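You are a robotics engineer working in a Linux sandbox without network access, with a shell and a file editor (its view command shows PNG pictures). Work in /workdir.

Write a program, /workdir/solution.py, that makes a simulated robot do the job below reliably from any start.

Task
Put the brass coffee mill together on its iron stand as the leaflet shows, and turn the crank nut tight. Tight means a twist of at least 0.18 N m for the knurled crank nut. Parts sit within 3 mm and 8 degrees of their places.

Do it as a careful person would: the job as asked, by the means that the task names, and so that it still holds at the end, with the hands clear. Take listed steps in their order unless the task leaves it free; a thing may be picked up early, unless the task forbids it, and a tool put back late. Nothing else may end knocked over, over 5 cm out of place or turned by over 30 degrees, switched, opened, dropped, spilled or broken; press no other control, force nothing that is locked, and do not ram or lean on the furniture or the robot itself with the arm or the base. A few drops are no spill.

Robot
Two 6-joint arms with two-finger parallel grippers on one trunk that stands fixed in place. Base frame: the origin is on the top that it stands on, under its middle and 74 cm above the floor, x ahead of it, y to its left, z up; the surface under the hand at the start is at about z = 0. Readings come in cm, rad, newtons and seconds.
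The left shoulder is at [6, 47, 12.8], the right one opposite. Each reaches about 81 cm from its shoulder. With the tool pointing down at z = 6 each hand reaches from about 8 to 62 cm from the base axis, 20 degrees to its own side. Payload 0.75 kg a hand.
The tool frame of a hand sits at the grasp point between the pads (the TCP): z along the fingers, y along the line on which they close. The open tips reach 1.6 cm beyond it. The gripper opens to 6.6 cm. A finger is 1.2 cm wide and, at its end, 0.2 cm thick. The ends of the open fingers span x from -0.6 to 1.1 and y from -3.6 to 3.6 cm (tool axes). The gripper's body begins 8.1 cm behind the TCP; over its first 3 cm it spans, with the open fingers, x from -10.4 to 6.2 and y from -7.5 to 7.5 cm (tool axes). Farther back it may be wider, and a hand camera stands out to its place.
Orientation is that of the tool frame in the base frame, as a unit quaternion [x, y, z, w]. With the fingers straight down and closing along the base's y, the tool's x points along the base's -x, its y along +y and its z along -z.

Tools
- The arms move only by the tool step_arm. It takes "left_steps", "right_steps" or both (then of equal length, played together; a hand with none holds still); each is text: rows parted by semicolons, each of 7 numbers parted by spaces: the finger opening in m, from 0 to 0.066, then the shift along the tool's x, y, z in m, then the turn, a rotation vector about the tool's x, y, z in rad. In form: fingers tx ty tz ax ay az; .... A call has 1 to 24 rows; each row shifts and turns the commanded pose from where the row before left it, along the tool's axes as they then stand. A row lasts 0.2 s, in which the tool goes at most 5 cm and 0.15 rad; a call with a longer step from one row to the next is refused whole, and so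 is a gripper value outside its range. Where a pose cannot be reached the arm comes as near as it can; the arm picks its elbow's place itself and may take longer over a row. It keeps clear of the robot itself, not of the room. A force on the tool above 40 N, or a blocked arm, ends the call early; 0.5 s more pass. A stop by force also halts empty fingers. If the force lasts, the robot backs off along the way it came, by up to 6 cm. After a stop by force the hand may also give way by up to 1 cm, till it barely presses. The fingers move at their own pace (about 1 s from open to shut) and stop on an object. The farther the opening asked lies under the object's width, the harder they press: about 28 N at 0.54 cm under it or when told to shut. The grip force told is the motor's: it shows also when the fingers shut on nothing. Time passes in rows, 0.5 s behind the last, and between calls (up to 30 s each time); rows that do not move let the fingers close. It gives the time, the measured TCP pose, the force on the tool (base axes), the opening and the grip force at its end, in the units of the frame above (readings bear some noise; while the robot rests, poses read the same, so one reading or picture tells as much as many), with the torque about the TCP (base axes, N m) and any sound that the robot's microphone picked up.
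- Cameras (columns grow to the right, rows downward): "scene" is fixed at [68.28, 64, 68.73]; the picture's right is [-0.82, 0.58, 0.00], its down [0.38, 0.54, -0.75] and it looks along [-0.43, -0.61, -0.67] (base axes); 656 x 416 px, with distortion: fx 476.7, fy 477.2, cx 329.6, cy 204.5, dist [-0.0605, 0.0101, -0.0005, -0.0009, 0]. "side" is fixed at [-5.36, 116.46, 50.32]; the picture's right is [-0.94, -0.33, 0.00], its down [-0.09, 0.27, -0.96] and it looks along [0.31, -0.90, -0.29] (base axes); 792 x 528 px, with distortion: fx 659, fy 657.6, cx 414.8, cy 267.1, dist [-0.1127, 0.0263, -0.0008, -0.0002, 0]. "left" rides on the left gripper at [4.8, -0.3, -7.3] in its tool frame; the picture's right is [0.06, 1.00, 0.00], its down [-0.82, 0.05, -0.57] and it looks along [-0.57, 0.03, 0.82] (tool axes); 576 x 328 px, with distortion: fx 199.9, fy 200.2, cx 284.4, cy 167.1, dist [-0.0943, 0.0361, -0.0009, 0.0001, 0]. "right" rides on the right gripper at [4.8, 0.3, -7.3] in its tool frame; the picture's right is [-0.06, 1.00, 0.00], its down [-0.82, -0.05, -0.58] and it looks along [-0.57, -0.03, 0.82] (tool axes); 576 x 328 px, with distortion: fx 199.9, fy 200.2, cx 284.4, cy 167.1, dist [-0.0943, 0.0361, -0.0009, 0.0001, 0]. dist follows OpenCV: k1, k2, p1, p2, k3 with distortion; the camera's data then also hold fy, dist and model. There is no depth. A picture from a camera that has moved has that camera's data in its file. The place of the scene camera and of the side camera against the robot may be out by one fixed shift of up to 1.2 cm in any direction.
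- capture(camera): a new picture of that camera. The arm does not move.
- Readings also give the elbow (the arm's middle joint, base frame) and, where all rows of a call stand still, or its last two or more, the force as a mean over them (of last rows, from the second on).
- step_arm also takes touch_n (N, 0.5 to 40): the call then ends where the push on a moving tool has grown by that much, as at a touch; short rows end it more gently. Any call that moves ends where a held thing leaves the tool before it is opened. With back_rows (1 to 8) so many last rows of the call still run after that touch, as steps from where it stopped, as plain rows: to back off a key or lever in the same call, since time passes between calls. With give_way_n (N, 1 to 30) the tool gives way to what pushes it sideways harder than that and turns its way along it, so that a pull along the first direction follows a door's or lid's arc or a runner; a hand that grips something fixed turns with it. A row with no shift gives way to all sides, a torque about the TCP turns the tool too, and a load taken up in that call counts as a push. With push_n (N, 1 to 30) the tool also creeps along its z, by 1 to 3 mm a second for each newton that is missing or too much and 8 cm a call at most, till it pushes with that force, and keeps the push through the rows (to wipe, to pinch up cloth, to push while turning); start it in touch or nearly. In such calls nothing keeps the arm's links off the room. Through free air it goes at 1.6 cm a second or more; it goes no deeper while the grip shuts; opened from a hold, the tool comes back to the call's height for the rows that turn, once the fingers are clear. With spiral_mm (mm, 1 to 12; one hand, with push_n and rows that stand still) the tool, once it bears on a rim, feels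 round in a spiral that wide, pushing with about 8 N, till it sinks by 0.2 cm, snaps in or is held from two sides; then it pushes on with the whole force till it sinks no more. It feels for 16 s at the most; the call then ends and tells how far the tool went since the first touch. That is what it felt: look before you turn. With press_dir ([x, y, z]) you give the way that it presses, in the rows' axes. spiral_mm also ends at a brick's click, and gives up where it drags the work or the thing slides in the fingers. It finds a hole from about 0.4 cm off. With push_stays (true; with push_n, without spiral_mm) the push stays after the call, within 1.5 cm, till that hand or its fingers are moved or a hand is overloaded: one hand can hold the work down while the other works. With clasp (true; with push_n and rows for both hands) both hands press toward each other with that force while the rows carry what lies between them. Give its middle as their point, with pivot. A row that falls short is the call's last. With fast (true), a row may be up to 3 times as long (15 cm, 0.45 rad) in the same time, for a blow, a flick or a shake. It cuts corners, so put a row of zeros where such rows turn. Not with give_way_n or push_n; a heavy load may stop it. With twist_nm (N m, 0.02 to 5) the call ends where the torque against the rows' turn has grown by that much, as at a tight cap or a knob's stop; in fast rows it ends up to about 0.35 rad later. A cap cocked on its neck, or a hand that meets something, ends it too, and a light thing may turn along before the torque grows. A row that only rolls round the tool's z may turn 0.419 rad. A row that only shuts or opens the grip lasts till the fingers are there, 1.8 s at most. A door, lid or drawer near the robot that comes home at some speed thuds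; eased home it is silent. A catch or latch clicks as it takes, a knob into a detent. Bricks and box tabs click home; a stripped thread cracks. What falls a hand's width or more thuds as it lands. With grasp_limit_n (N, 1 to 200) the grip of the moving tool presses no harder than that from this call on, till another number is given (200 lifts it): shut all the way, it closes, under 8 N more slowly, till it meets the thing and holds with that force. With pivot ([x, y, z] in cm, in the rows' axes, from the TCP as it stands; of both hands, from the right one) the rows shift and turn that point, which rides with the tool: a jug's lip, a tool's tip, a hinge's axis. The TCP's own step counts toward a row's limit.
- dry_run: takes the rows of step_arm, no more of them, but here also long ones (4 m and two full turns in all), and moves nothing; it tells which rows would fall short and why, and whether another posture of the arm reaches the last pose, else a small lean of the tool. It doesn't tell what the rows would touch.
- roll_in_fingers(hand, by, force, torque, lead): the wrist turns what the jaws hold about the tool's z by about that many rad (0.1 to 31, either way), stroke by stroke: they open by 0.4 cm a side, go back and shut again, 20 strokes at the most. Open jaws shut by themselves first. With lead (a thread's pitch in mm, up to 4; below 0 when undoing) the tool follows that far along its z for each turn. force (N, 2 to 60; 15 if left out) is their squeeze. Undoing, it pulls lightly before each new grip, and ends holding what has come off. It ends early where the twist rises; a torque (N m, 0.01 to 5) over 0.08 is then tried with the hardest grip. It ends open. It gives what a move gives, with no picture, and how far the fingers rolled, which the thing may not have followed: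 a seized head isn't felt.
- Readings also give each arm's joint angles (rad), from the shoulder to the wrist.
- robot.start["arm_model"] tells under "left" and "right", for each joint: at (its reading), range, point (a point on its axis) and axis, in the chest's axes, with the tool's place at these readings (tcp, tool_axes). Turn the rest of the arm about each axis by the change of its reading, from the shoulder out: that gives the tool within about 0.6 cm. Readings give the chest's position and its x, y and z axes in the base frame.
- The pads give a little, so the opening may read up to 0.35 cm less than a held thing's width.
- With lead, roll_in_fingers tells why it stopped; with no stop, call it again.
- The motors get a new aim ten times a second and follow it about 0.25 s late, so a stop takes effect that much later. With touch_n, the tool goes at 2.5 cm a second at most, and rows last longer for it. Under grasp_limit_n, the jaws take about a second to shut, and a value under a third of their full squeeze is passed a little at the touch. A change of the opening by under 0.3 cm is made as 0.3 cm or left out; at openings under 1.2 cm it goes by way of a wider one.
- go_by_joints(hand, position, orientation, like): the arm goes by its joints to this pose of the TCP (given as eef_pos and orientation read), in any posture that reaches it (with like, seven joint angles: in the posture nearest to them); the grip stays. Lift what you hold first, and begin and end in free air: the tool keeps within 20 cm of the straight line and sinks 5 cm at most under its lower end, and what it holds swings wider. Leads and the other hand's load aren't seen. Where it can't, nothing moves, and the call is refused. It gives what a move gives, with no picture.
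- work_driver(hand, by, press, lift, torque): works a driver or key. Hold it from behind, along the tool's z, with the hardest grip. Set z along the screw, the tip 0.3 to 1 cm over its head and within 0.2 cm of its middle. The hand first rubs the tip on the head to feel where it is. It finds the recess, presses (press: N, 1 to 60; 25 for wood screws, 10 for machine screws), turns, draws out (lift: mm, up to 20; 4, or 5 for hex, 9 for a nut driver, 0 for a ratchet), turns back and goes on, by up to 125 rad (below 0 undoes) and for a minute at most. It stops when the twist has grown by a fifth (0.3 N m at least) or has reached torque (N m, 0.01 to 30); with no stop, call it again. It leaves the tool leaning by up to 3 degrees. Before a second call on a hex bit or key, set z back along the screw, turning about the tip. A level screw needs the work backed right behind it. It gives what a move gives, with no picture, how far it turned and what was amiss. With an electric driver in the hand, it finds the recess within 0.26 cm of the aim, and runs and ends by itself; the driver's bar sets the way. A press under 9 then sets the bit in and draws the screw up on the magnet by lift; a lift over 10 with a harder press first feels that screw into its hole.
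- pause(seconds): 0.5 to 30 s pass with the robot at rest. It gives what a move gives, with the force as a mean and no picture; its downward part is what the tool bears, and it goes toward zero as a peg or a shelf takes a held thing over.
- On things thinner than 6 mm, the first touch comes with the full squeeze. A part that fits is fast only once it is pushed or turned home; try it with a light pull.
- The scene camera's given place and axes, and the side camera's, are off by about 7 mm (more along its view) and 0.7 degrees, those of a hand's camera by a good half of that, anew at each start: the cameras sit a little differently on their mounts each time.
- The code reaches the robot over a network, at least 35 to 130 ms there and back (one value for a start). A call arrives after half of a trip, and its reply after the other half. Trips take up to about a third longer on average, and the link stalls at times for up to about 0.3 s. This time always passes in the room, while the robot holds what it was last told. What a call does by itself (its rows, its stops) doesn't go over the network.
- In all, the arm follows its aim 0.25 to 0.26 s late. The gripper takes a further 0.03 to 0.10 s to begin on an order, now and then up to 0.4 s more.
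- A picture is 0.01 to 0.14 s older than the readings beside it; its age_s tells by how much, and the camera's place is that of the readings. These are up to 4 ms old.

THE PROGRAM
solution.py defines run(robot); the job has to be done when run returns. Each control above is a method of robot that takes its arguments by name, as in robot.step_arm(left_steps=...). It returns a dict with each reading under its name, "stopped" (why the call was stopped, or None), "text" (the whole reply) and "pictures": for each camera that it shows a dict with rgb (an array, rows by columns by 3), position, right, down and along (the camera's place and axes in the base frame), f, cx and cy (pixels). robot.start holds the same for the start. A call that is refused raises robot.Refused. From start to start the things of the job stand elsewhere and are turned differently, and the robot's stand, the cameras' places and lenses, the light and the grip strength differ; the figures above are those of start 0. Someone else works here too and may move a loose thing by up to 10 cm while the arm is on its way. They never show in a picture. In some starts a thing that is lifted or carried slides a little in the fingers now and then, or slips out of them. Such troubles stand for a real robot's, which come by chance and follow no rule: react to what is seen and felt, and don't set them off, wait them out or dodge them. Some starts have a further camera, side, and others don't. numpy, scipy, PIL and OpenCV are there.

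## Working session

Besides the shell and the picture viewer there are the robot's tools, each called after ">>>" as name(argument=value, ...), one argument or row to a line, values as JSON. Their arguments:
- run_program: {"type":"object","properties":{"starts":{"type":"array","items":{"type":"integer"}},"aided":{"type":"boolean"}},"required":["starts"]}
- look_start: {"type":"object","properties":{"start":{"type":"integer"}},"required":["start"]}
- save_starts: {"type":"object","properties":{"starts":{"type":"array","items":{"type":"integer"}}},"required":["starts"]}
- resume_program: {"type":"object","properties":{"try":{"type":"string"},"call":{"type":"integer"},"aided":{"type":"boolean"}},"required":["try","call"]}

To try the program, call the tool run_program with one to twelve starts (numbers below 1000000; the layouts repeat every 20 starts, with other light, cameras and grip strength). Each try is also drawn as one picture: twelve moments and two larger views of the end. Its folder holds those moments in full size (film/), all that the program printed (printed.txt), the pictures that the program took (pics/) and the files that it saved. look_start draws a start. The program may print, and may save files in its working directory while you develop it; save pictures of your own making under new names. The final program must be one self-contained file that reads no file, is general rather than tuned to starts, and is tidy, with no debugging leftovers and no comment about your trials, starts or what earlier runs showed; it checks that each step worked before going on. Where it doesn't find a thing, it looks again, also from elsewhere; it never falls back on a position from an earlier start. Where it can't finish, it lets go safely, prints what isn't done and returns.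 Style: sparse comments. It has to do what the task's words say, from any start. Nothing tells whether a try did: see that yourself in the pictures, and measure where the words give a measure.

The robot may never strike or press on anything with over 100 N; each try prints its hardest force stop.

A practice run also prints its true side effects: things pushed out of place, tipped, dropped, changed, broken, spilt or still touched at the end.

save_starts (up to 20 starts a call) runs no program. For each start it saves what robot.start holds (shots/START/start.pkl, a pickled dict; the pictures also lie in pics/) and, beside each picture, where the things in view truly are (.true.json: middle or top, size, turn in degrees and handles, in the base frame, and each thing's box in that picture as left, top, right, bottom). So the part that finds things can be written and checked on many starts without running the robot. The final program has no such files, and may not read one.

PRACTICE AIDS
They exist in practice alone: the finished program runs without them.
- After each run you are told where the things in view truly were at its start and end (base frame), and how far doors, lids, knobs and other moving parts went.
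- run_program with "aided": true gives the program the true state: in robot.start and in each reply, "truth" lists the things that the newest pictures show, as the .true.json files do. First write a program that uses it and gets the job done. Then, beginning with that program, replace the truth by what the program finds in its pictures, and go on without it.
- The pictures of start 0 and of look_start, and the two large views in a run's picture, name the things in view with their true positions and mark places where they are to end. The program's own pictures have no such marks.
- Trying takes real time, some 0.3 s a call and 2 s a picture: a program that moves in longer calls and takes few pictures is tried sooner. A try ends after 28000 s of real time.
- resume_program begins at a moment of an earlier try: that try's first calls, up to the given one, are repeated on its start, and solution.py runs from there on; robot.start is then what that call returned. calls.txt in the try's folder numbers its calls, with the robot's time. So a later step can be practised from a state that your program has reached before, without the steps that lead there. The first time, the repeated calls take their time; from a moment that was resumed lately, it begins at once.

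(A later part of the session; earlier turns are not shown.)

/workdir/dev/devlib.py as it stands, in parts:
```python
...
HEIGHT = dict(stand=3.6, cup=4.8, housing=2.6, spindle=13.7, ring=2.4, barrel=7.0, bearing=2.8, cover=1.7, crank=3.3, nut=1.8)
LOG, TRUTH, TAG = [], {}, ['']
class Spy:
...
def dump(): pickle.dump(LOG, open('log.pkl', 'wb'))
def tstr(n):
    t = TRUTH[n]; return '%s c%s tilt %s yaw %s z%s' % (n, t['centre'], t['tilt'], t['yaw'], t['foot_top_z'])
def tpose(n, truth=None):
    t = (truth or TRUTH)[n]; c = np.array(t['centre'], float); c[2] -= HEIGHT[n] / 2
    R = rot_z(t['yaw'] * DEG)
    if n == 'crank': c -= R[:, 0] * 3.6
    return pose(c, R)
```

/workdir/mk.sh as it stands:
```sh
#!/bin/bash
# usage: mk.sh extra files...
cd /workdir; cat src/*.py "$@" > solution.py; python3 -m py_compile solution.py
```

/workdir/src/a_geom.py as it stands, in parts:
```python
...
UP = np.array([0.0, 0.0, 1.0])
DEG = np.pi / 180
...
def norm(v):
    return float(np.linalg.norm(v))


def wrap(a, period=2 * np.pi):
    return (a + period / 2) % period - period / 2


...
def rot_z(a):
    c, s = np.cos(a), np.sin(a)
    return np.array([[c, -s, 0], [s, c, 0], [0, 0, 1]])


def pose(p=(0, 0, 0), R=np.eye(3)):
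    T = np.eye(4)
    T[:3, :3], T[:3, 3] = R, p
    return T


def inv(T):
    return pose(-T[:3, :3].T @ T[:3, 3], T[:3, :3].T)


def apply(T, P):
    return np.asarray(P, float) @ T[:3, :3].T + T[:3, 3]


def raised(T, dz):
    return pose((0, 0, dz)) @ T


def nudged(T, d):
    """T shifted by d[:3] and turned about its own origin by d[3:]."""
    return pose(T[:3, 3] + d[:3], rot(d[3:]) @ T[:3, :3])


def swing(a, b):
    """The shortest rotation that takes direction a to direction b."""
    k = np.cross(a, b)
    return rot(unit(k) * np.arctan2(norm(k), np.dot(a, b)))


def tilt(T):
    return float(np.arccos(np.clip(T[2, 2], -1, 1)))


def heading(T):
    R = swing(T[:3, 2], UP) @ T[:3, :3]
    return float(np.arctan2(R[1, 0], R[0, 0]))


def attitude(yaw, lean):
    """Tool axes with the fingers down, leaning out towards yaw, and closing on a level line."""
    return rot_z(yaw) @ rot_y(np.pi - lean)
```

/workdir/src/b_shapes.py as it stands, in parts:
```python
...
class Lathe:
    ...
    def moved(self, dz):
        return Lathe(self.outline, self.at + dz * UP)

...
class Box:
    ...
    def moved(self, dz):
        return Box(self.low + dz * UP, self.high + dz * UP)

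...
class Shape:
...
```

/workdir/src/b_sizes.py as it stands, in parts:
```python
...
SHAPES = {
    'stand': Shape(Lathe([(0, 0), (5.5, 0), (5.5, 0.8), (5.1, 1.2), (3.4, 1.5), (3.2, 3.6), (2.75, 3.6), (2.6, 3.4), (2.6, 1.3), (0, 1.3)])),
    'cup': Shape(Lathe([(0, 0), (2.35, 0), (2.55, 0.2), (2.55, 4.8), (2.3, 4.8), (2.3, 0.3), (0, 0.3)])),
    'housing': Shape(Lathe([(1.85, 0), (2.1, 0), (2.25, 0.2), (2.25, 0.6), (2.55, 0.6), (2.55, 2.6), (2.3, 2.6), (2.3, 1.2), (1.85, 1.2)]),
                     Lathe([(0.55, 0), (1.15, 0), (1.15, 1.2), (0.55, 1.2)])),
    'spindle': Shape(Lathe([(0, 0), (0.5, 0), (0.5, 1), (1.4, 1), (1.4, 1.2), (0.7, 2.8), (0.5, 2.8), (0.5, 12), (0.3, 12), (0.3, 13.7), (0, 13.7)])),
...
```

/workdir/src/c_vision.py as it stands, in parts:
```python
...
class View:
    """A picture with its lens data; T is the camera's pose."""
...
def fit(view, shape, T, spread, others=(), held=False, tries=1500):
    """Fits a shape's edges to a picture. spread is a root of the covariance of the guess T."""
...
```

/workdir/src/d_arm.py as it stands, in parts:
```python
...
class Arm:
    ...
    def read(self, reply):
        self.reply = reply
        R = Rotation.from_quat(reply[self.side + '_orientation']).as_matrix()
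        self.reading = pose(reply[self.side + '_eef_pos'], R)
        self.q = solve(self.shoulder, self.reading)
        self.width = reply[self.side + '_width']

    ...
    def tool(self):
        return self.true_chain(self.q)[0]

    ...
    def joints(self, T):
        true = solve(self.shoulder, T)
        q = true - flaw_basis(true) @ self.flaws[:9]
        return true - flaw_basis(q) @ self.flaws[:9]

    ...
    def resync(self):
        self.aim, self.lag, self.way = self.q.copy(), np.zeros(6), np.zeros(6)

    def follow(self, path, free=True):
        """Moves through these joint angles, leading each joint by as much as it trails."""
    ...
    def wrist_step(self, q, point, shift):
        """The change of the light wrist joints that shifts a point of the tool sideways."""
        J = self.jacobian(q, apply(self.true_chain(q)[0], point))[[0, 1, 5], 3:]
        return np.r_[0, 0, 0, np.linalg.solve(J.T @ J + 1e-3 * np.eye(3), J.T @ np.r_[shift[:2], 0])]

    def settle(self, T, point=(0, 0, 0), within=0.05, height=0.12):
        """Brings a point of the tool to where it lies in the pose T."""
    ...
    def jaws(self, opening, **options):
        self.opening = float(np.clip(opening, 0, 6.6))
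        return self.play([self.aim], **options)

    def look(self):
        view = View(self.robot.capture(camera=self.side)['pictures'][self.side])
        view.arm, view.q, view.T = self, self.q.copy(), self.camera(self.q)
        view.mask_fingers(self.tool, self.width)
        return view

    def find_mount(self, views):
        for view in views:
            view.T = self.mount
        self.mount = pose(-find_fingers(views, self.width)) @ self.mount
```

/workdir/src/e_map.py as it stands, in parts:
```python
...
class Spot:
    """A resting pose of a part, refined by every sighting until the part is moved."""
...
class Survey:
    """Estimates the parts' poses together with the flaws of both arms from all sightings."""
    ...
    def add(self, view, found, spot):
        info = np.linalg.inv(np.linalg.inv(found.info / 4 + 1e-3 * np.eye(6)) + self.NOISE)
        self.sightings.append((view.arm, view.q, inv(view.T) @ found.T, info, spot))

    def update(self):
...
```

View /workdir/pics/s.png

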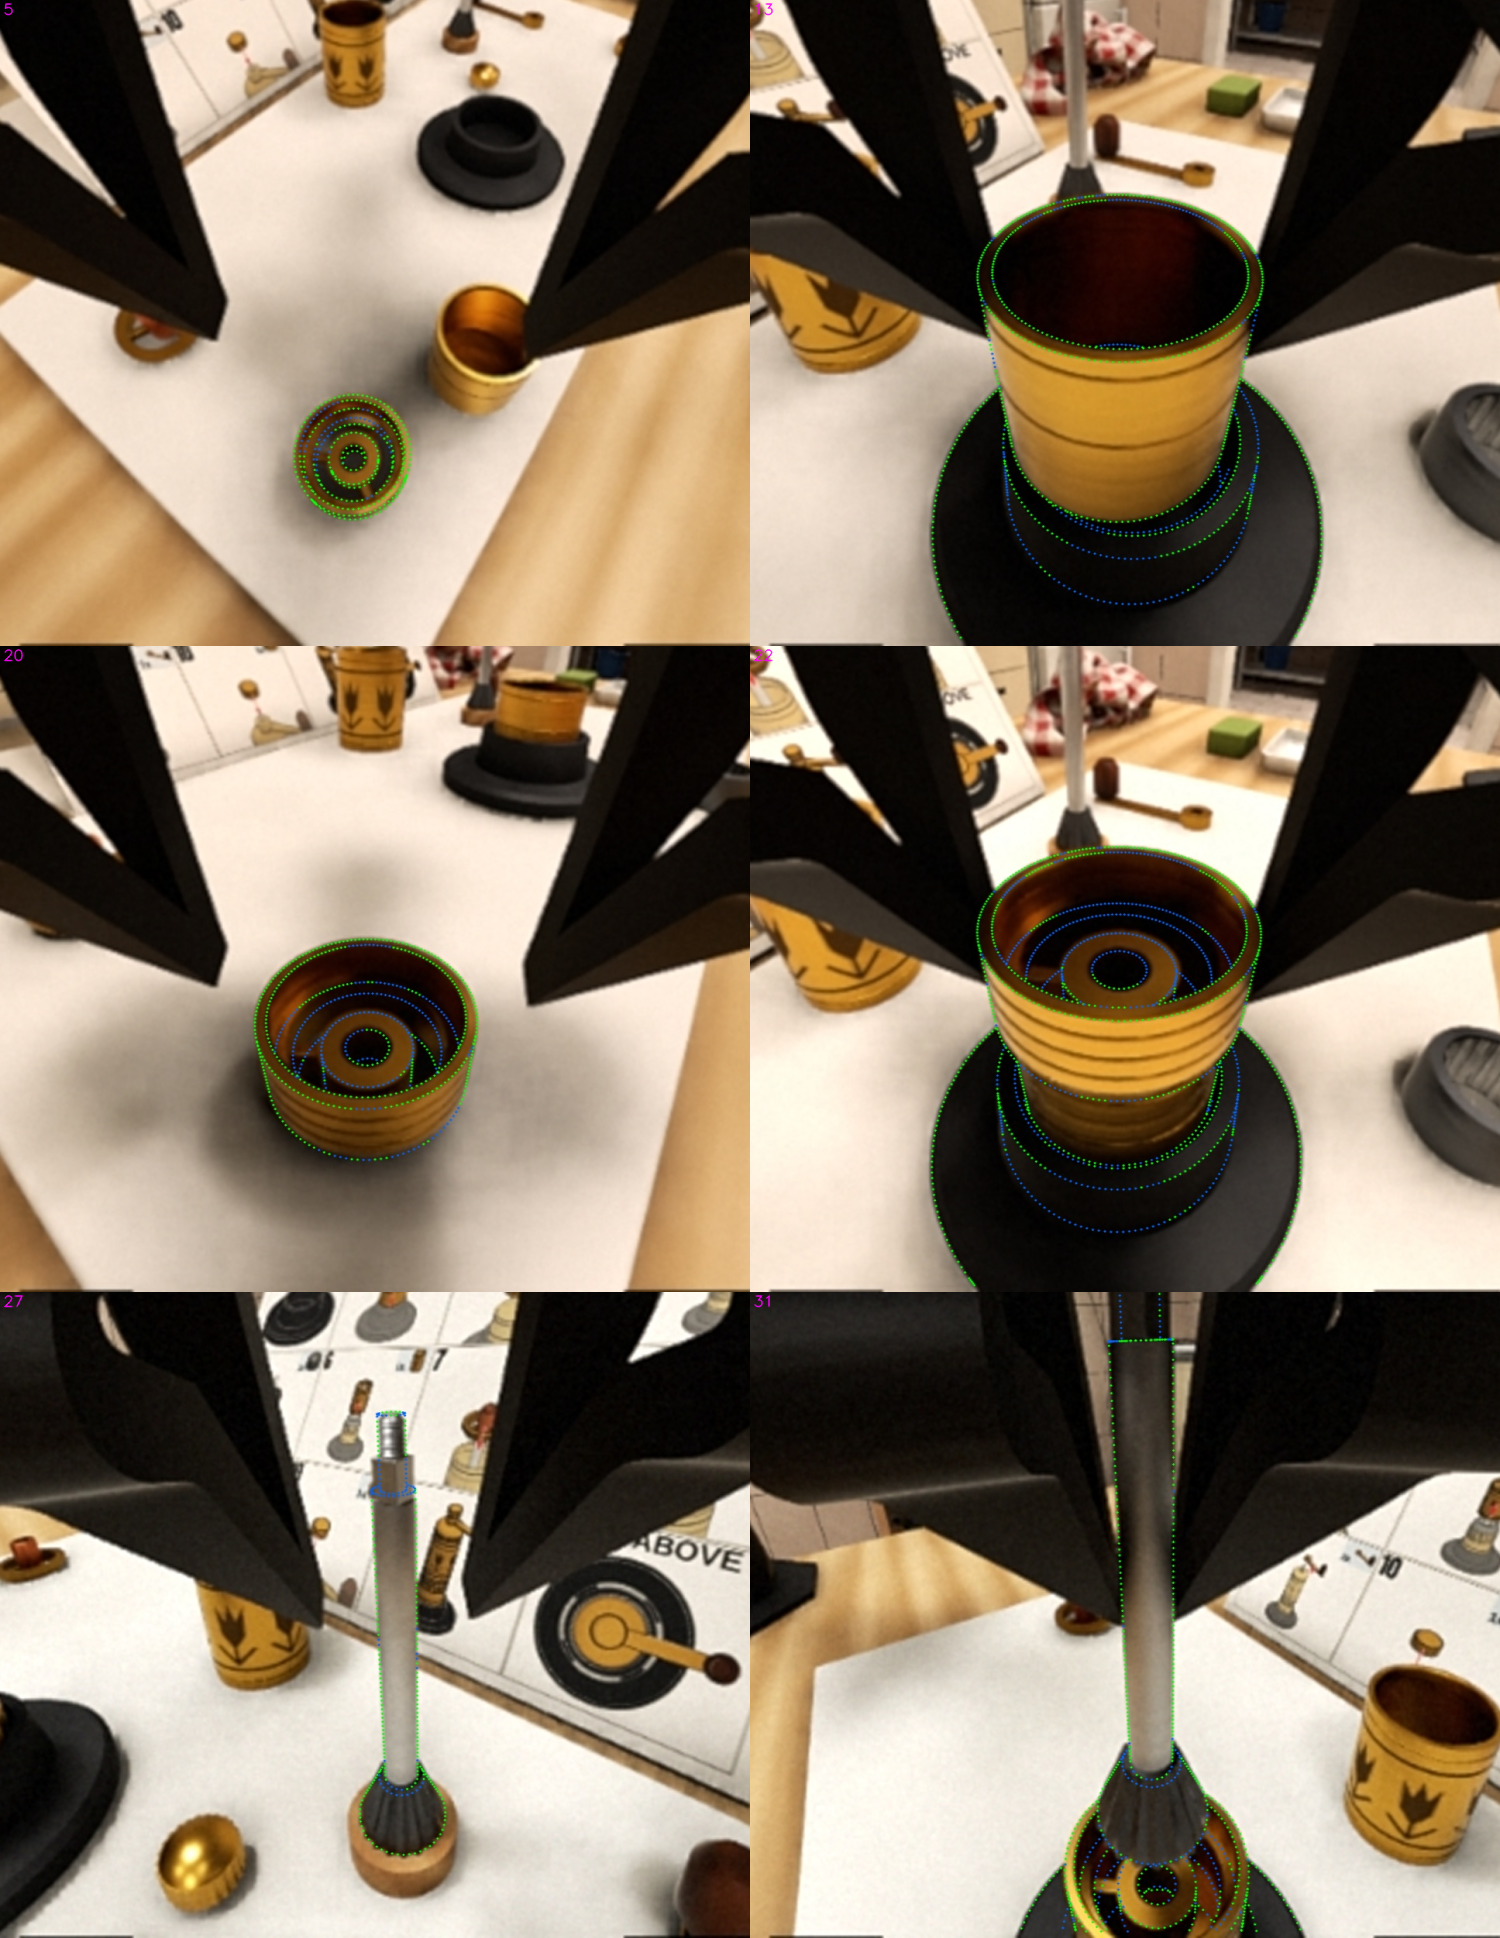

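```bash
cd /workdir && cat >> dev/devlib.py <<'E'
def overlay(view, fits):
    im = cv2.resize(view.img.astype(np.uint8), None, fx=3, fy=3, interpolation=cv2.INTER_CUBIC)
    for f in fits:
        if not hasattr(f, 'uv'): continue
        for (u, v), w in zip(f.uv, f.w):
            cv2.circle(im, (int(((u + .5) * 3 - .5) * 16), int(((v + .5) * 3 - .5) * 16)), 14, (0, 255, 0) if w > 0.5 else (0, 100, 255), -1, cv2.LINE_AA, 4)
    cv2.imwrite('ov_%03d.jpg' % len(LOG), cv2.cvtColor(np.ascontiguousarray(im[::-1, ::-1][150:, 380:-380]), cv2.COLOR_RGB2BGR))
    LOG[-1]['T'] = view.T; LOG[-1]['fits'] = [f.T for f in fits]
E
cat > dev/exp2.py <<'E'

RESUME = None
def run(robot):
    try: main(Spy(robot))
    finally: dump()
def az(a, p): return np.arctan2(p[1] - a.shoulder[1], p[0] - a.shoulder[0])
def park(a):
    a.follow(a.line(raised(a.tool, max(0, 27 - a.tool[2, 3]))))
    p = np.array([18, a.shoulder[1] * 0.6, 27]); a.follow(a.line(pose(p, attitude(az(a, p), 0.2)), 3))
def over(a, p, lean, z, back=0, yaw=None):
    R_ = attitude(az(a, p) if yaw is None else yaw, lean * DEG)
    return pose(np.r_[p[:2], z] - back * R_[:, 2], R_)
def calibrate(robot):
    arms = [Arm(robot, 'left'), Arm(robot, 'right')]
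    L, R = arms
    for a in arms: a.find_mount([View(robot.start['pictures'][a.side])])
    S = Survey(arms); spots = {}
    park(R)
    for a, names in ((L, ['stand', 'cup', 'housing']), (R, ['stand', 'ring', 'cover'])):
        for n in names:
            for lean, z, back in ((0, 17, 1), (25, 6, 9)):
                a.follow(a.line(over(a, tpose(n)[:3, 3], lean, z, back), 3)); TAG[0] = 'calib ' + n
                v = a.look(); T = tpose(n)
                grid = [(x, y) for x in np.arange(-3.6, 3.7, 1.2) for y in np.arange(-3.6, 3.7, 1.2)] if n == 'stand' else [(0, 0)] * 3
                f = max((fit(v, SHAPES[n], pose((x, y, 0)) @ T, [.5, .5, .5, .05, .05, 1e-3], tries=500) for x, y in grid), key=lambda f: f.score)
                if f.score > 0.55:
                    S.add(v, f, spots.setdefault(n, Spot(T, T[2, 3])))
                S.update(); overlay(v, [f])
            a.follow(a.line(raised(a.tool, 6)))
        park(a); print(a.flaws / DEG)
    return arms
def save(robot, name, arms, placed):
    d = [{k: v for k, v in a.__dict__.items() if k not in ('robot', 'reply')} for a in arms]
    pickle.dump((d, placed, TRUTH, robot.n), open('state_%s.pkl' % name, 'wb')); print('CHECKPOINT', name, robot.n)
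def load(robot, path):
    d, placed, truth, robot.n = pickle.load(open(path, 'rb')); TRUTH.update(truth); arms = []
    for e in d:
        a = Arm.__new__(Arm); a.__dict__.update(e); a.robot = robot; arms.append(a)
    return arms, placed
# arm, height of pad point, lean, opening, rim height (foot z at first contact), seat guess
PLAN = dict(cup=(0, 3.4, 20, 6.6, 4.8, 2.6), housing=(0, 1.7, 20, 6.6, 7.4, 6.6), spindle=(1, 5.5, 30, 3.0, 7.8, 6.8), ring=(1, 1.8, 32, 6.2, 9.2, 8.3),
            barrel=(0, 5.3, 28, 6.6, 10.2, 9.2), bearing=(0, 2.0, 20, 3.6, 20.5, 15.7), cover=(1, 0.55, 15, 6.6, 18.5, 16.6), crank=(1, 0.55, 15, 4.0, 20.5, 18.8), nut=(1, 0.75, 0, 4.4, 20.5, 20.0))
def tower(placed):
    z0 = TRUTH['stand']['foot_top_z'][0]
    return Shape(*[s.moved(TRUTH[n]['centre'][2] - HEIGHT[n] / 2 - z0) for n in placed if n != 'crank' for s in SHAPES[n].solids])
def pick(a, n):
    _, zg, lean, w, rim, seat = PLAN[n]
    T = tpose(n); p = T[:3, 3]; a.jaws(w)
    yaw = None
    if n == 'crank': yaw = az(a, p) + np.clip(wrap(heading(T) - az(a, p)), -1, 1)
    a.follow(a.line(over(a, p, lean, 27, yaw=yaw), 3))
    G = over(a, p, lean, p[2] + zg, 1.1, yaw); G[:3, 3] -= G[:3, 0] * 0.35
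    for d in (5, 2):
        pre = raised(G, d) if n != 'spindle' else nudged(G, np.r_[-d * G[:3, 2], 0, 0, 0])
        a.follow(a.line(pre)); TAG[0] = 'pre ' + n
        v = a.look(); f = max((fit(v, SHAPES[n], T, [.4, .4, .3, .02, .02, .02 if n == 'crank' else 1e-3]) for _ in range(3)), key=lambda f: f.score); overlay(v, [f])
        print('pick', n, f.T[:3, 3] - T[:3, 3], '%.2f' % f.score, tstr(n))
        G[:3, 3] += f.T[:3, 3] - T[:3, 3]; T = f.T
    print(' settle', a.settle(G, within=0.08, height=0.12))
    hold = inv(a.tool) @ f.T
    a.jaws(0); print(' width', a.width, a.reply[a.side + '_grip_force'])
    for dz in (0, 4):
        if dz: a.follow(a.line(raised(a.tool, dz), 1.0))
        TAG[0] = 'held ' + n
        v = a.look(); f = fit(v, SHAPES[n], a.tool @ hold, [.2, .2, .2, .05, .05, .05 if n == 'crank' else 1e-3], held=True); overlay(v, [f])
        print(' held', (inv(a.tool) @ f.T)[:3, 3] - hold[:3, 3], '%.2f' % f.score, f.T[:3, 3], '%.1f' % (tilt(f.T) / DEG), tstr(n)); hold = inv(a.tool) @ f.T
    return hold
def target(a, hold, p, yaw=None):
    part = a.tool @ hold; up = swing(part[:3, 2], UP)
    tool_yaw = np.arctan2(*(up @ a.tool[:3, :3])[[1, 0], 1]) - np.pi / 2
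    return pose(p, rot_z(az(a, p) - tool_yaw if yaw is None else yaw - heading(part)) @ up @ part[:3, :3]) @ inv(hold)
def miss(a, n, hold, placed, goal=None, h=0):
    TAG[0] = 'hover ' + n
    v = a.look(); stand = tpose('stand')
    f = fit(v, SHAPES[n], a.tool @ hold, [.1, .1, .1, .03, .03, .03 if n == 'crank' else 1e-3], held=True)
    g = fit(v, tower(placed), stand, [.4, .4, .2, .01, .01, 1e-3], others=[(SHAPES[n], f.T)]); overlay(v, [f, g])
    axis = g.T[:3, 3] + g.T[:3, 2] * (f.T[2, 3] - g.T[2, 3])
    foot = np.array(TRUTH[n]['centre']) - f.T[:3, 2] * HEIGHT[n] / 2
    if n == 'crank': foot = foot - rot_z(TRUTH[n]['yaw'] * DEG)[:, 0] * 3.6
    true = foot - np.r_[stand[:2, 3] if goal is None else goal, 0]
    print(' look', (f.T[:3, 3] - axis)[:2], '%.2f' % (f.T[2, 3] - g.T[2, 3] + 1.2), 'true', true, 'tilt %.1f %.1f' % (tilt(f.T) / DEG, tilt(g.T) / DEG), '%.2f %.2f' % (f.score, g.score), tstr(n), tstr('spindle') if 'spindle' in placed else '')
    return inv(a.tool) @ f.T, true
def align(a, n, hold, placed, z, goal=None, yaw=None):
    for k in range(5):
        hold, e = miss(a, n, hold, placed, goal)
        if norm(e[:2]) < 0.11 and abs(e[2] - z) < 0.35: break
        p = apply(a.tool, hold[:3, 3]) - e + [0, 0, z]
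        a.settle(target(a, hold, p, yaw), hold[:3, 3], height=0.3)
    return hold, e
def lower(a, point, total, line=None, dz=0.25):
    line = apply(a.tool, point) if line is None else line; stall = 0; top = apply(a.tool, point)[2]
    for k in range(40):
        now = a.tool; q = a.joints(raised(now, -dz))
        q = q + a.wrist_step(q, point, line - apply(now, point))
        z0 = apply(now, point)[2]
        a.follow([q]); p = apply(a.tool, point)
        print('     lower', p - np.r_[line[:2], top], 'lag', a.lag * 1e3, 'F', a.reply[a.side + '_contact_force'], a.width)
        stall = stall + 1 if z0 - p[2] < 0.3 * dz and k else 0
        if stall >= 2 or top - p[2] > total: break
def tip():
    t = TRUTH['spindle']; s = np.array(TRUTH['stand']['centre'][:2]); return s + (np.array(t['centre'][:2]) - s) * 2
def place(a, n, hold, placed):
    _, zg, lean, w, rim, seat = PLAN[n]
    s = tpose('stand')[:2, 3]
    top = 22 if 'spindle' in placed else 13
    yaw = None
    if n == 'crank': yaw = az(a, s) + wrap(TRUTH['spindle']['yaw'] * DEG - az(a, s), np.pi / 2)
    a.follow(a.line(raised(a.tool, top - apply(a.tool, hold[:3, 3])[2])))
    a.follow(a.line(target(a, hold, np.r_[s, top], yaw), 3))
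    if n in ('ring', 'barrel'):
        hold, e = miss(a, n, hold, placed)
        s = apply(a.tool, hold[:3, 3])[:2] - e[:2]
        a.settle(target(a, hold, np.r_[s, top]), hold[:3, 3], height=0.5)
    if n == 'bearing':
        hold, e = align(a, n, hold, placed, 21.0, tip())
        lower(a, hold[:3, 3], 3.0, dz=0.4); rim = 16.2
        s = apply(a.tool, hold[:3, 3])[:2] - (tip() - s)
    if n == 'cover':
        hold, e = align(a, n, hold, placed, 21.0)
        s = apply(a.tool, hold[:3, 3])[:2] - e[:2]
    a.follow(a.line(target(a, hold, np.r_[s, rim + 0.8], yaw), 1.0))
    for attempt in range(3):
        hold, e = align(a, n, hold, placed, rim + 0.6, tip() if n in ('crank', 'nut') else None, yaw)
        lower(a, hold[:3, 3], e[2] - seat + 0.5)
        hold, e = miss(a, n, hold, placed)
        if e[2] < rim - 0.45 or n == 'nut': break
        a.follow(a.line(raised(a.tool, 0.8), 0.5))
    return hold
def main(robot):
    if RESUME: arms, placed = load(robot, RESUME)
    else: arms, placed = calibrate(robot), ['stand']
    for n in PLAN:
        if n in placed: continue
        a = arms[PLAN[n][0]]; b = arms[1 - PLAN[n][0]]
        if abs(b.tool[1, 3]) < 24 or b.tool[0, 3] > 22: park(b)
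        save(robot, n, arms, placed)
        hold = pick(a, n)
        hold = place(a, n, hold, placed)
        if n == 'nut':
            save(robot, 'nut_on', arms, placed)
            for k in range(3):
                r = robot.roll_in_fingers(hand=a.side, by=12.0, force=15, torque=0.3, lead=1.0); print(r['text']); a.read(r); a.resync()
                a.look(); print([tstr(m) for m in placed[1:] + ['nut']])
            a.opening = a.width
        a.jaws(min(6.6, a.width + 1.5)); TAG[0] = 'released ' + n; overlay(a.look(), []); print(' released', tstr(n))
        a.jaws(6.6)
        placed.append(n)
        a.follow(a.line(raised(a.tool, 27 - a.tool[2, 3]), 1.5)); TAG[0] = 'after ' + n
        overlay(a.look(), []); print([tstr(m) for m in placed])
        if TRUTH[n]['tilt'] > 10 or norm(np.array(TRUTH[n]['centre'][:2]) - TRUTH['stand']['centre'][:2]) > (4.5 if n == 'crank' else 1): break
    park(a)
E
./mk.sh dev/devlib.py dev/exp2.py
```

```text
(no output)
```

>>> run_program(
  starts=[3],
  aided=true,
)

```text
start 3: the program ran to its end; ended at 351 s after 392 calls; force stops 1, the hardest at 41 N; side effects: none; picture: runs/011_start3/film.png
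truly, at the start (base frame, cm): iron mill stand middle [29.0, -3.0, 3.0], turned -90.0 degrees; brass grounds cup middle [21.7, 12.3, 3.6], turned -41.0 degrees; brass burr housing middle [24.0, 20.0, 2.5], turned -90.0 degrees; steel burr spindle middle [39.0, -16.0, 8.4], turned -90.0 degrees; steel ring burr middle [18.7, -8.8, 2.4], turned -43.0 degrees; engraved hopper barrel middle [42.4, -3.8, 4.7], turned -88.0 degrees; spoked spindle bearing middle [37.4, 20.6, 2.6], turned -54.0 degrees; domed mill cover middle [24.0, -26.0, 2.1], turned -90.0 degrees; brass mill crank middle [38.6, -24.5, 2.9], turned 0.0 degrees; knurled crank nut middle [34.1, -11.7, 2.1], turned -105.0 degrees; white prep board middle [32.0, -3.0, 1.3], turned -90.0 degrees; coffee mill leaflet middle [58.3, -4.5, 13.3], turned -90.0 degrees; olive soap middle [39.0, -46.0, 1.4], turned -90.0 degrees; oblong dish middle [31.0, -46.0, 1.0], turned -90.0 degrees
truly, at the end (base frame, cm): iron mill stand middle [28.9, -3.1, 3.0], turned -90.0 degrees; brass grounds cup middle [28.9, -3.2, 5.0], turned -41.0 degrees; brass burr housing middle [28.9, -3.3, 7.9], turned -102.0 degrees; steel burr spindle middle [28.4, -5.5, 13.6], turned -70.0 degrees; steel ring burr middle [28.8, -3.4, 9.4], turned -42.0 degrees; engraved hopper barrel middle [36.6, 4.4, 3.8], turned -18.0 degrees; spoked spindle bearing middle [37.3, 20.6, 2.6], turned -54.0 degrees; domed mill cover middle [23.9, -26.0, 2.1], turned -90.0 degrees; brass mill crank middle [38.5, -24.5, 2.9], turned 0.0 degrees; knurled crank nut middle [34.0, -11.7, 2.1], turned -105.0 degrees; oblong dish middle [31.0, -46.0, 1.0], turned -90.0 degrees; olive soap middle [39.0, -46.0, 1.4], turned -90.0 degrees; white prep board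 middle [31.9, -3.0, 1.3], turned -90.0 degrees
m stopped in row 1 (left hand): the force on the tool passed its limit at 41 N (the readings are from after the stop); the commanded pose is now the measured one
     lower [ 0.03  0.04 -0.01] lag [ -7.55  12.96  10.45   7.68   1.88 -12.72] F [1.5, -3.4, 6.5] 4.9
     lower [ 0.08  0.05 -0.02] lag [-6.97 15.04 15.06  1.17 -5.48 -5.67] F [1.2, -0.3, 7.5] 4.9
     lower [ 0.18 -0.01 -0.05] lag [-7.59 19.9  12.09 -5.68  0.53 -1.95] F [2.7, -1.7, 9.9] 4.9
 look [ 1.04 -0.15] 8.38 true [ 0.5   0.42 10.9 ] tilt 1.7 0.6 0.14 0.24 barrel c[29.5, -2.7, 14.4] tilt 2 yaw -109.0 z[10.8, 18.1] spindle c[25.5, -4.7, 13.5] tilt 29 yaw -71.0 z[6.8, 20.3]
 look [0.88 0.14] 8.62 true [ 0.34  0.59 11.2 ] tilt 3.0 1.5 0.14 0.29 barrel c[29.4, -2.6, 14.7] tilt 2 yaw -109.0 z[11.1, 18.3] spindle c[25.7, -4.6, 13.6] tilt 27 yaw -71.0 z[6.8, 20.4]
 look [ 0.67 -0.42] 8.75 true [-0.12 -0.46 11.3 ] tilt 1.6 0.9 0.17 0.29 barrel c[28.7, -3.5, 14.8] tilt 4 yaw -110.0 z[11.1, 18.5] spindle c[24.6, -5.8, 13.1] tilt 41 yaw -68.0 z[6.9, 19.4]
 look [ 0.61 -0.34] 7.59 true [ 0.1   0.12 11.1 ] tilt 2.1 0.9 0.15 0.25 barrel c[28.9, -2.9, 14.6] tilt 2 yaw -110.0 z[11.0, 18.3] spindle c[25.0, -5.8, 13.3] tilt 37 yaw -67.0 z[6.8, 19.7]
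 look [ 1.16 -0.23] 7.45 true [ 0.61 -0.14 11.  ] tilt 0.7 0.7 0.14 0.26 barrel c[29.5, -3.2, 14.5] tilt 2 yaw -110.0 z[10.9, 18.1] spindle c[25.7, -6.1, 13.3] tilt 35 yaw -65.0 z[6.7, 20.0]
 look [1.36 0.26] 7.08 true [ 0.96  1.04 10.9 ] tilt 1.3 0.7 0.11 0.27 barrel c[29.8, -2.1, 14.4] tilt 6 yaw -110.0 z[10.5, 18.2] spindle c[27.5, -5.7, 13.6] tilt 24 yaw -68.0 z[6.5, 20.6]
     lower [ 0.08 -0.05 -0.02] lag [-0.22 12.67 24.04 15.33 -5.44 10.69] F [-1.2, 1.5, 24.1] 4.86
     lower [ 0.11 -0.05 -0.04] lag [-1.03 16.3  25.32 14.11 -4.1   9.04] F [-2.0, 3.2, 25.4] 4.86
     lower [ 0.11 -0.05 -0.04] lag [-1.48 20.43 26.21 11.31 -2.53  9.31] F [-0.2, 0.7, 27.6] 4.86
 look [1.53 0.06] 6.92 true [ 1.31  0.69 11.1 ] tilt 1.8 2.0 0.15 0.33 barrel c[30.2, -2.3, 14.6] tilt 7 yaw -110.0 z[10.7, 18.4] spindle c[28.3, -6.3, 13.5] tilt 26 yaw -70.0 z[6.5, 20.5]
 released barrel c[30.8, -1.5, 13.6] tilt 18 yaw -106.0 z[9.2, 18.0]
['stand c[28.9, -3.1, 3.0] tilt 0 yaw -90.0 z[1.2, 4.8]', 'cup c[28.9, -3.2, 5.0] tilt 0 yaw -41.0 z[2.6, 7.4]', 'housing c[28.9, -3.3, 7.9] tilt 0 yaw -102.0 z[6.6, 9.2]', 'spindle c[28.4, -5.5, 13.6] tilt 21 yaw -70.0 z[6.6, 20.7]', 'ring c[28.8, -3.4, 9.4] tilt 0 yaw -42.0 z[8.2, 10.6]', 'barrel c[36.3, 4.5, 3.8] tilt 90 yaw -18.0 z[1.2, 6.4]']
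```

```bash
cd /workdir && head -110 runs/011_start3/printed.txt | cut -c1-230
```

```text
[-0.   -0.43 -0.13  0.11 -2.59 -0.22 -1.16 -0.1   0.04 -0.01 -0.15 -0.01]
[ 1.29 -0.24 -0.05 -0.97 -0.25  0.18  0.27  0.05  0.3   0.07  0.16  0.  ]
CHECKPOINT cup 36
pick cup [ 0.3  -0.52  0.35] 0.75 cup c[21.7, 12.3, 3.6] tilt 0 yaw -41.0 z[1.2, 6.0]
pick cup [-0.01  0.01  0.07] 0.76 cup c[21.7, 12.3, 3.6] tilt 0 yaw -41.0 z[1.2, 6.0]
 settle 0.4164294045005752
 width 4.94 32.7
 held [ 0.23  0.05 -0.05] 0.66 [21.96 11.89  1.62] 0.3 cup c[21.7, 12.4, 3.6] tilt 0 yaw -43.0 z[1.2, 6.0]
 held [-0.03 -0.   -0.02] 0.70 [22.02 11.98  5.15] 0.3 cup c[21.8, 12.5, 7.1] tilt 0 yaw -42.0 z[4.7, 9.6]
 look [-0.01  1.11] 5.27 true [0.51 0.72 4.8 ] tilt 0.4 0.8 0.68 0.42 cup c[29.5, -2.3, 7.2] tilt 1 yaw -43.0 z[4.8, 9.7] 
 look [ 0.19 -0.32] 6.42 true [-0.    0.02  5.3 ] tilt 0.5 0.2 0.68 0.26 cup c[29.0, -3.0, 7.7] tilt 1 yaw -43.0 z[5.2, 10.1] 
     lower [ 0.05  0.24 -0.43] lag [  9.82  -5.53  13.32  -7.99 -13.52   0.46] F [1.8, -2.8, -0.4] 4.94
     lower [-0.08  0.11 -0.69] lag [  9.56  -3.51   8.71 -10.22 -13.83  11.1 ] F [1.4, -4.0, 0.4] 4.94
     lower [ 0.12 -0.04 -0.72] lag [  8.18  -1.09   9.85  -6.64 -12.32   9.29] F [-0.4, -1.6, 0.7] 4.94
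     lower [-0.02 -0.02 -0.98] lag [ 7.14  1.25  5.64 -6.23 -6.91  4.43] F [0.0, -2.6, 0.3] 4.94
     lower [ 0.09 -0.05 -1.05] lag [ 4.52  3.45  7.05  2.76 -5.86 -2.62] F [-0.2, -0.8, 1.6] 4.94
     lower [ 0.04  0.04 -1.45] lag [ 5.38  4.97 -0.23 -6.76  2.31  3.12] F [0.3, -2.0, 0.9] 4.94
     lower [ 0.05  0.04 -1.62] lag [ 5.05  7.55 -2.4  -8.9   3.67  3.49] F [0.7, 0.1, 1.1] 4.94
     lower [-0.02  0.11 -1.97] lag [ 4.48  3.83  1.97 -8.8  -5.34  2.57] F [-1.4, 0.4, 0.5] 4.94
     lower [-0.02 -0.04 -2.03] lag [  3.47   3.52   8.25  -4.62 -12.59   2.55] F [-1.1, -0.3, 1.4] 4.94
     lower [ 0.14  0.03 -2.42] lag [ 3.19  4.24  1.81 -6.05 -2.75 -0.46] F [0.4, -1.2, 1.8] 4.94
     lower [ 0.02 -0.01 -2.6 ] lag [ 2.7   3.38  5.99 -9.7  -7.48  2.57] F [-0.5, -1.6, 2.9] 4.94
     lower [ 0.   -0.09 -2.61] lag [  3.4    5.39  10.4  -10.35 -10.63   6.38] F [-0.6, 0.3, 4.1] 4.94
     lower [ 0.03 -0.15 -2.61] lag [  2.62   6.6   16.86  -2.41 -13.6    4.15] F [-1.2, 1.6, 6.0] 4.9
 look [ 0.12 -0.49] 3.95 true [-0.05 -0.12  2.6 ] tilt 1.2 0.6 0.56 0.21 cup c[29.0, -3.1, 5.0] tilt 1 yaw -44.0 z[2.6, 7.5] 
 released cup c[29.0, -3.1, 5.0] tilt 0 yaw -44.0 z[2.6, 7.4]
['stand c[29.0, -3.0, 3.0] tilt 0 yaw -90.0 z[1.2, 4.8]', 'cup c[29.0, -3.1, 5.0] tilt 0 yaw -44.0 z[2.6, 7.4]']
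CHECKPOINT housing 80
pick housing [ 0.57 -0.69  0.21] 0.61 housing c[24.0, 20.0, 2.5] tilt 0 yaw -90.0 z[1.2, 3.8]
pick housing [-0.04  0.04  0.09] 0.59 housing c[24.0, 20.0, 2.5] tilt 0 yaw -90.0 z[1.2, 3.8]
 settle 0.03681487560667061
 width 5.05 32.8
 held [ 0.01  0.   -0.1 ] 0.54 [24.46 19.3   1.51] 0.3 housing c[23.9, 19.9, 2.5] tilt 0 yaw -90.0 z[1.2, 3.8]
 held [-0.1  -0.03  0.12] 0.57 [24.52 18.92  5.1 ] 1.6 housing c[24.0, 19.7, 6.2] tilt 0 yaw -90.0 z[4.9, 7.5]
 look [0.2  0.75] 7.19 true [0.11 0.81 7.4 ] tilt 0.6 1.8 0.54 0.62 housing c[29.1, -2.2, 8.7] tilt 2 yaw -100.0 z[7.3, 10.1] 
 look [ 0.1  -0.36] 8.78 true [-0.21  0.21  7.6 ] tilt 0.8 0.9 0.55 0.28 housing c[28.8, -2.8, 8.9] tilt 2 yaw -100.0 z[7.5, 10.3] 
 look [ 0.31 -0.63] 8.99 true [ 0.01 -0.11  7.9 ] tilt 0.7 1.1 0.55 0.30 housing c[29.0, -3.1, 9.2] tilt 1 yaw -100.0 z[7.8, 10.5] 
     lower [ 0.1  -0.22  0.04] lag [-1.58 -5.45  5.21 -3.12 -3.31 -2.22] F [1.3, -1.5, 0.4] 5.05
     lower [ 0.01  0.11 -0.1 ] lag [-1.35 -2.56  7.49 -6.25 -7.14 -1.69] F [-0.2, 2.8, -0.7] 5.05
     lower [ 0.07 -0.06 -0.19] lag [ -2.02  -1.57   9.17 -10.57  -9.68  -3.41] F [0.8, 0.0, 0.4] 5.05
     lower [ 0.06 -0.04 -0.45] lag [ -1.82  -0.96   7.78 -13.07  -5.13  -2.42] F [0.7, -0.8, 0.3] 5.05
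     lower [-0.16 -0.   -0.75] lag [-1.4  -0.32  6.26 -7.03 -6.19 -0.5 ] F [0.6, -0.2, 1.2] 5.05
     lower [ 0.06  0.05 -1.1 ] lag [-1.88 -3.38  8.02 -5.29 -8.72 -1.66] F [-1.6, 1.8, 0.6] 5.05
     lower [-0.02 -0.01 -1.16] lag [ -1.43  -0.91  10.02  -9.67 -11.82   6.26] F [0.6, 0.1, 0.3] 5.05
     lower [-0.03 -0.09 -1.28] lag [-0.16  3.93  4.33 -6.36 -2.09  8.27] F [1.7, -3.1, 7.1] 5.05
     lower [-0.03 -0.09 -1.28] lag [-1.32  5.91  9.71  0.44 -6.45 -2.22] F [-1.5, 3.5, 3.4] 5.05
     lower [-0.02 -0.09 -1.28] lag [ -1.5    7.94  14.88   3.75 -10.35  -3.25] F [0.4, -1.0, 10.3] 5.05
 look [ 0.2  -0.62] 7.63 true [ 0.   -0.21  6.6 ] tilt 0.5 0.1 0.55 0.28 housing c[29.0, -3.2, 7.9] tilt 0 yaw -100.0 z[6.6, 9.2] 
 released housing c[29.0, -3.2, 7.9] tilt 0 yaw -100.0 z[6.6, 9.2]
['stand c[29.0, -3.0, 3.0] tilt 0 yaw -90.0 z[1.2, 4.8]', 'cup c[28.9, -3.1, 5.0] tilt 0 yaw -43.0 z[2.6, 7.4]', 'housing c[29.0, -3.2, 7.9] tilt 0 yaw -100.0 z[6.6, 9.2]']
CHECKPOINT spindle 129
pick spindle [-0.23  0.42 -0.2 ] 0.67 spindle c[39.0, -16.0, 8.4] tilt 0 yaw -90.0 z[1.6, 15.3]
pick spindle [0.1  0.06 0.1 ] 0.67 spindle c[39.0, -16.0, 8.4] tilt 0 yaw -90.0 z[1.6, 15.3]
 settle 0.07283028148426438
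 width 0.87 33.9
 held [ 0.01 -0.14 -0.05] 0.73 [ 38.92 -15.5    1.54] 1.0 spindle c[39.1, -16.1, 8.5] tilt 1 yaw -88.0 z[1.6, 15.3]
 held [ 0.06  0.03 -0.05] 0.71 [ 38.86 -15.73   5.16] 1.9 spindle c[39.1, -16.2, 12.1] tilt 1 yaw -88.0 z[5.2, 18.9]
 look [0.82 0.14] 8.40 true [ 0.58 -0.52  8.35] tilt 1.0 0.3 0.74 0.65 spindle c[29.5, -3.6, 15.2] tilt 2 yaw -69.0 z[8.3, 22.1] 
 look [0.21 0.72] 8.42 true [0.05 0.13 8.45] tilt 0.5 0.3 0.72 0.64 spindle c[29.0, -2.9, 15.3] tilt 1 yaw -68.0 z[8.4, 22.2] 
 look [0.17 0.41] 8.36 true [-0.01 -0.2   8.45] tilt 1.1 0.3 0.71 0.65 spindle c[28.9, -3.1, 15.3] tilt 0 yaw -68.0 z[8.4, 22.1] 
 look [0.23 0.6 ] 8.40 true [ 0.01 -0.06  8.45] tilt 1.0 0.4 0.71 0.63 spindle c[28.9, -3.0, 15.3] tilt 0 yaw -68.0 z[8.5, 22.2] 
     lower [-0.09 -0.32 -0.53] lag [-1.49  5.39  5.85 10.14 -6.18 -2.77] F [0.9, 0.3, 0.8] 0.87
     lower [-0.1  -0.06 -0.68] lag [-0.1   8.62 -0.15  7.56 -2.23 -3.65] F [-0.7, -1.0, 0.5] 0.87
     lower [-0.01 -0.06 -0.95] lag [ -0.33   3.91   7.53   4.6  -14.33  -1.38] F [-1.3, -2.0, 0.8] 0.87
     lower [ 0.06  0.04 -1.18] lag [ -0.09   3.53   7.12   9.57 -11.08  -0.27] F [1.1, 0.6, 2.5] 0.87
     lower [-0.01  0.09 -1.38] lag [-0.24  4.76  6.53  7.45 -7.32 -1.6 ] F [0.2, 0.3, 2.3] 0.87
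     lower [ 0.06  0.11 -1.66] lag [-0.96  4.57  4.76  6.24  0.56 -3.51] F [0.4, -0.5, 3.8] 0.87
     lower [ 0.11  0.19 -1.67] lag [-1.05  7.18  7.63  8.05  4.96 -6.38] F [0.2, 2.0, 4.8] 0.91
     lower [ 0.1   0.19 -1.67] lag [-1.28 10.22 12.25 13.33 10.51 -7.22] F [1.5, 2.7, 7.0] 0.91
 look [0.33 0.51] 6.74 true [0.12 0.06 6.75] tilt 1.0 1.2 0.62 0.68 spindle c[29.0, -2.9, 13.6] tilt 0 yaw -67.0 z[6.8, 20.5] 
 released spindle c[29.0, -2.9, 13.6] tilt 0 yaw -67.0 z[6.8, 20.5]
['stand c[29.0, -3.0, 3.0] tilt 0 yaw -90.0 z[1.2, 4.8]', 'cup c[29.0, -3.0, 5.0] tilt 0 yaw -43.0 z[2.6, 7.4]', 'housing c[29.0, -2.9, 7.9] tilt 0 yaw -101.0 z[6.6, 9.2]', 'spindle c[29.0, -2.9, 13.6] tilt 0 yaw -67.0 z[6.8, 20.5
CHECKPOINT ring 182
pick ring [-0.41  0.01 -0.03] 0.77 ring c[18.7, -8.8, 2.4] tilt 0 yaw -43.0 z[1.2, 3.6]
pick ring [-0.02  0.06  0.06] 0.74 ring c[18.7, -8.8, 2.4] tilt 0 yaw -43.0 z[1.2, 3.6]
 settle 0.09174513026490594
 width 4.26 32.5
 held [-0.03 -0.03 -0.1 ] 0.64 [18.26 -8.75  1.28] 1.8 ring c[18.7, -8.8, 2.4] tilt 0 yaw -43.0 z[1.2, 3.6]
 held [-0.    0.    0.01] 0.68 [18.25 -8.57  5.07] 1.8 ring c[18.7, -8.6, 6.2] tilt 0 yaw -43.0 z[5.0, 7.4]
 look [ 1.25 -0.61] 22.39 true [ 1.31 -0.5  22.2 ] tilt 0.6 1.1 0.65 0.69 ring c[30.3, -3.5, 23.4] tilt 2 yaw -53.0 z[22.1, 24.7] spindle c[29.0, -2.9, 13.6] tilt 0 yaw -67.0 z[6.8, 20.5]
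 look [-0.28 -0.23] 9.74 true [-0.32 -0.21  9.9 ] tilt 1.1 1.0 0.62 0.61 ring c[28.7, -3.2, 11.1] tilt 2 yaw -52.0 z[9.8, 12.4] spindle c[29.0, -2.9, 13.6] tilt 0 yaw -67.0 z[6.8, 20.5]
 look [ 0.01 -0.04] 9.56 true [-0.   0.   9.7] tilt 0.1 1.0 0.63 0.65 ring c[29.0, -3.0, 10.9] tilt 2 yaw -52.0 z[9.6, 12.2] spindle c[29.0, -2.9, 13.6] tilt 0 yaw -67.0 z[6.8, 20.5]
     lower [ 0.03  0.07 -0.13] lag [ -2.76   5.87   4.21  13.09  -5.93 -10.62] F [-0.2, 1.4, 1.9] 4.26
     lower [ 0.01  0.07 -0.37] lag [ -3.22   6.28   3.99  12.63  -2.24 -10.64] F [-0.4, 0.2, 1.4] 4.26
     lower [ 0.   -0.02 -0.65] lag [-3.04  6.02  5.63  9.52 -5.92 -6.56] F [-1.5, -0.9, 0.6] 4.26
     lower [-0.1  -0.01 -0.83] lag [-2.55  9.21  2.4   4.24 -4.13 -5.12] F [1.3, 1.7, 1.4] 4.26
     lower [ 0.08 -0.03 -1.22] lag [ -3.95   4.16   5.99  14.81  -8.64 -15.05] F [-0.4, -0.7, 0.4] 4.26
     lower [ 0.04  0.04 -1.31] lag [ -2.94   6.89   6.02  15.3   -6.48 -13.21] F [-0.7, -0.1, 3.3] 4.26
     lower [ 0.07  0.11 -1.31] lag [ -2.47  10.66   7.65  14.42  -3.47 -13.5 ] F [0.4, -0.2, 5.9] 4.26
     lower [ 0.1   0.13 -1.33] lag [ -3.02  14.76   8.85  19.21   1.75 -16.07] F [-0.4, 0.0, 8.4] 4.26
 look [-0.03  0.01] 8.29 true [0.1  0.11 8.4 ] tilt 0.6 0.6 0.55 0.64 ring c[29.1, -2.9, 9.6] tilt 3 yaw -52.0 z[8.2, 10.9] spindle c[29.2, -2.9, 13.7] tilt 1 yaw -68.0 z[6.8, 20.5]
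 released ring c[29.1, -2.9, 9.4] tilt 0 yaw -51.0 z[8.2, 10.6]
['stand c[29.0, -3.0, 3.0] tilt 0 yaw -90.0 z[1.2, 4.8]', 'cup c[29.0, -3.0, 5.0] tilt 0 yaw -43.0 z[2.6, 7.4]', 'housing c[29.1, -2.9, 7.9] tilt 0 yaw -101.0 z[6.6, 9.2]', 'spindle c[29.1, -2.9, 13.6] tilt 0 yaw -68.0 z[6.8, 20.5
CHECKPOINT barrel 223
pick barrel [-0.15 -1.43  0.56] 0.40 barrel c[42.4, -3.8, 4.7] tilt 0 yaw -88.0 z[1.2, 8.2]
pick barrel [-0.02  0.04  1.  ] 0.74 barrel c[42.4, -3.8, 4.7] tilt 0 yaw -88.0 z[1.2, 8.2]
 settle 0.0889646551804409
 width 5.02 32.7
 held [-0.03  0.   -0.04] 0.68 [42.22 -5.18  2.76] 1.3 barrel c[42.4, -3.8, 4.7] tilt 0 yaw -88.0 z[1.2, 8.2]
 held [-0.02  0.    0.02] 0.67 [42.05 -5.19  5.88] 0.9 barrel c[42.3, -3.8, 7.8] tilt 1 yaw -88.0 z[4.3, 11.4]
 look [-0.96 -0.19] 21.19 true [-0.42  1.81 18.  ] tilt 1.8 0.7 0.70 0.17 barrel c[28.6, -1.3, 21.5] tilt 6 yaw -100.0 z[17.7, 25.4] spindle c[27.7, -3.2, 13.7] tilt 13 yaw -67.0 z[6.7, 20.7]
 look [ 0.71 -1.32] 12.01 true [ 1.06 -0.42 10.9 ] tilt 1.5 0.5 0.68 0.17 barrel c[30.1, -3.5, 14.4] tilt 2 yaw -103.0 z[10.7, 18.0] spindle c[25.8, -3.1, 13.7] tilt 24 yaw -71.0 z[6.7, 20.6]
 look [ 1.33 -0.5 ] 12.23 true [ 0.4  -0.23 11.21] tilt 3.3 0.8 0.69 0.26 barrel c[29.2, -3.2, 14.7] tilt 3 yaw -110.0 z[11.0, 18.4] spindle c[24.9, -2.5, 13.5] tilt 32 yaw -74.0 z[6.7, 20.3]
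 look [2.4 1. ] 11.60 true [ 2.28  1.14 10.6 ] tilt 2.7 1.6 0.66 0.36 barrel c[31.3, -1.7, 14.1] tilt 2 yaw -108.0 z[10.5, 17.7] spindle c[27.8, -3.1, 13.7] tilt 11 yaw -71.0 z[6.7, 20.8]
 look [0.79 0.02] 11.98 true [ 0.22 -0.07 11.2 ] tilt 0.6 0.5 0.70 0.29 barrel c[29.2, -3.1, 14.7] tilt 1 yaw -110.0 z[11.1, 18.2] spindle c[25.0, -4.6, 13.4] tilt 33 yaw -71.0 z[6.9, 20.0]
 look [ 1.1  -0.24] 11.95 true [ 0.34 -0.12 11.31] tilt 3.7 0.4 0.43 0.26 barrel c[29.3, -2.9, 14.8] tilt 4 yaw -110.0 z[11.1, 18.5] spindle c[25.4, -4.8, 13.6] tilt 31 yaw -71.0 z[6.9, 20.2]
     lower [-2.74 -1.27 -0.14] lag [-29.5   51.9   22.45 -36.2   15.18   6.32] F [6.7, -2.1, 18.3] 4.9
     lower [-2.62 -1.13 -0.31] lag [ 9.79 48.55 28.71 -3.87 10.84  6.21] F [0.1, -5.3, 17.2] 4.9
     lower [-2.41 -0.76 -0.46] lag [45.87 45.62 30.51 18.95  5.16 12.14] F [-5.1, -4.7, 14.8] 4.98
     lower [ 2.43  1.58 -0.78] lag [ 4.83 40.36 14.96 -5.97 -1.53 10.24] F [2.0, 0.3, 10.8] 4.9
```

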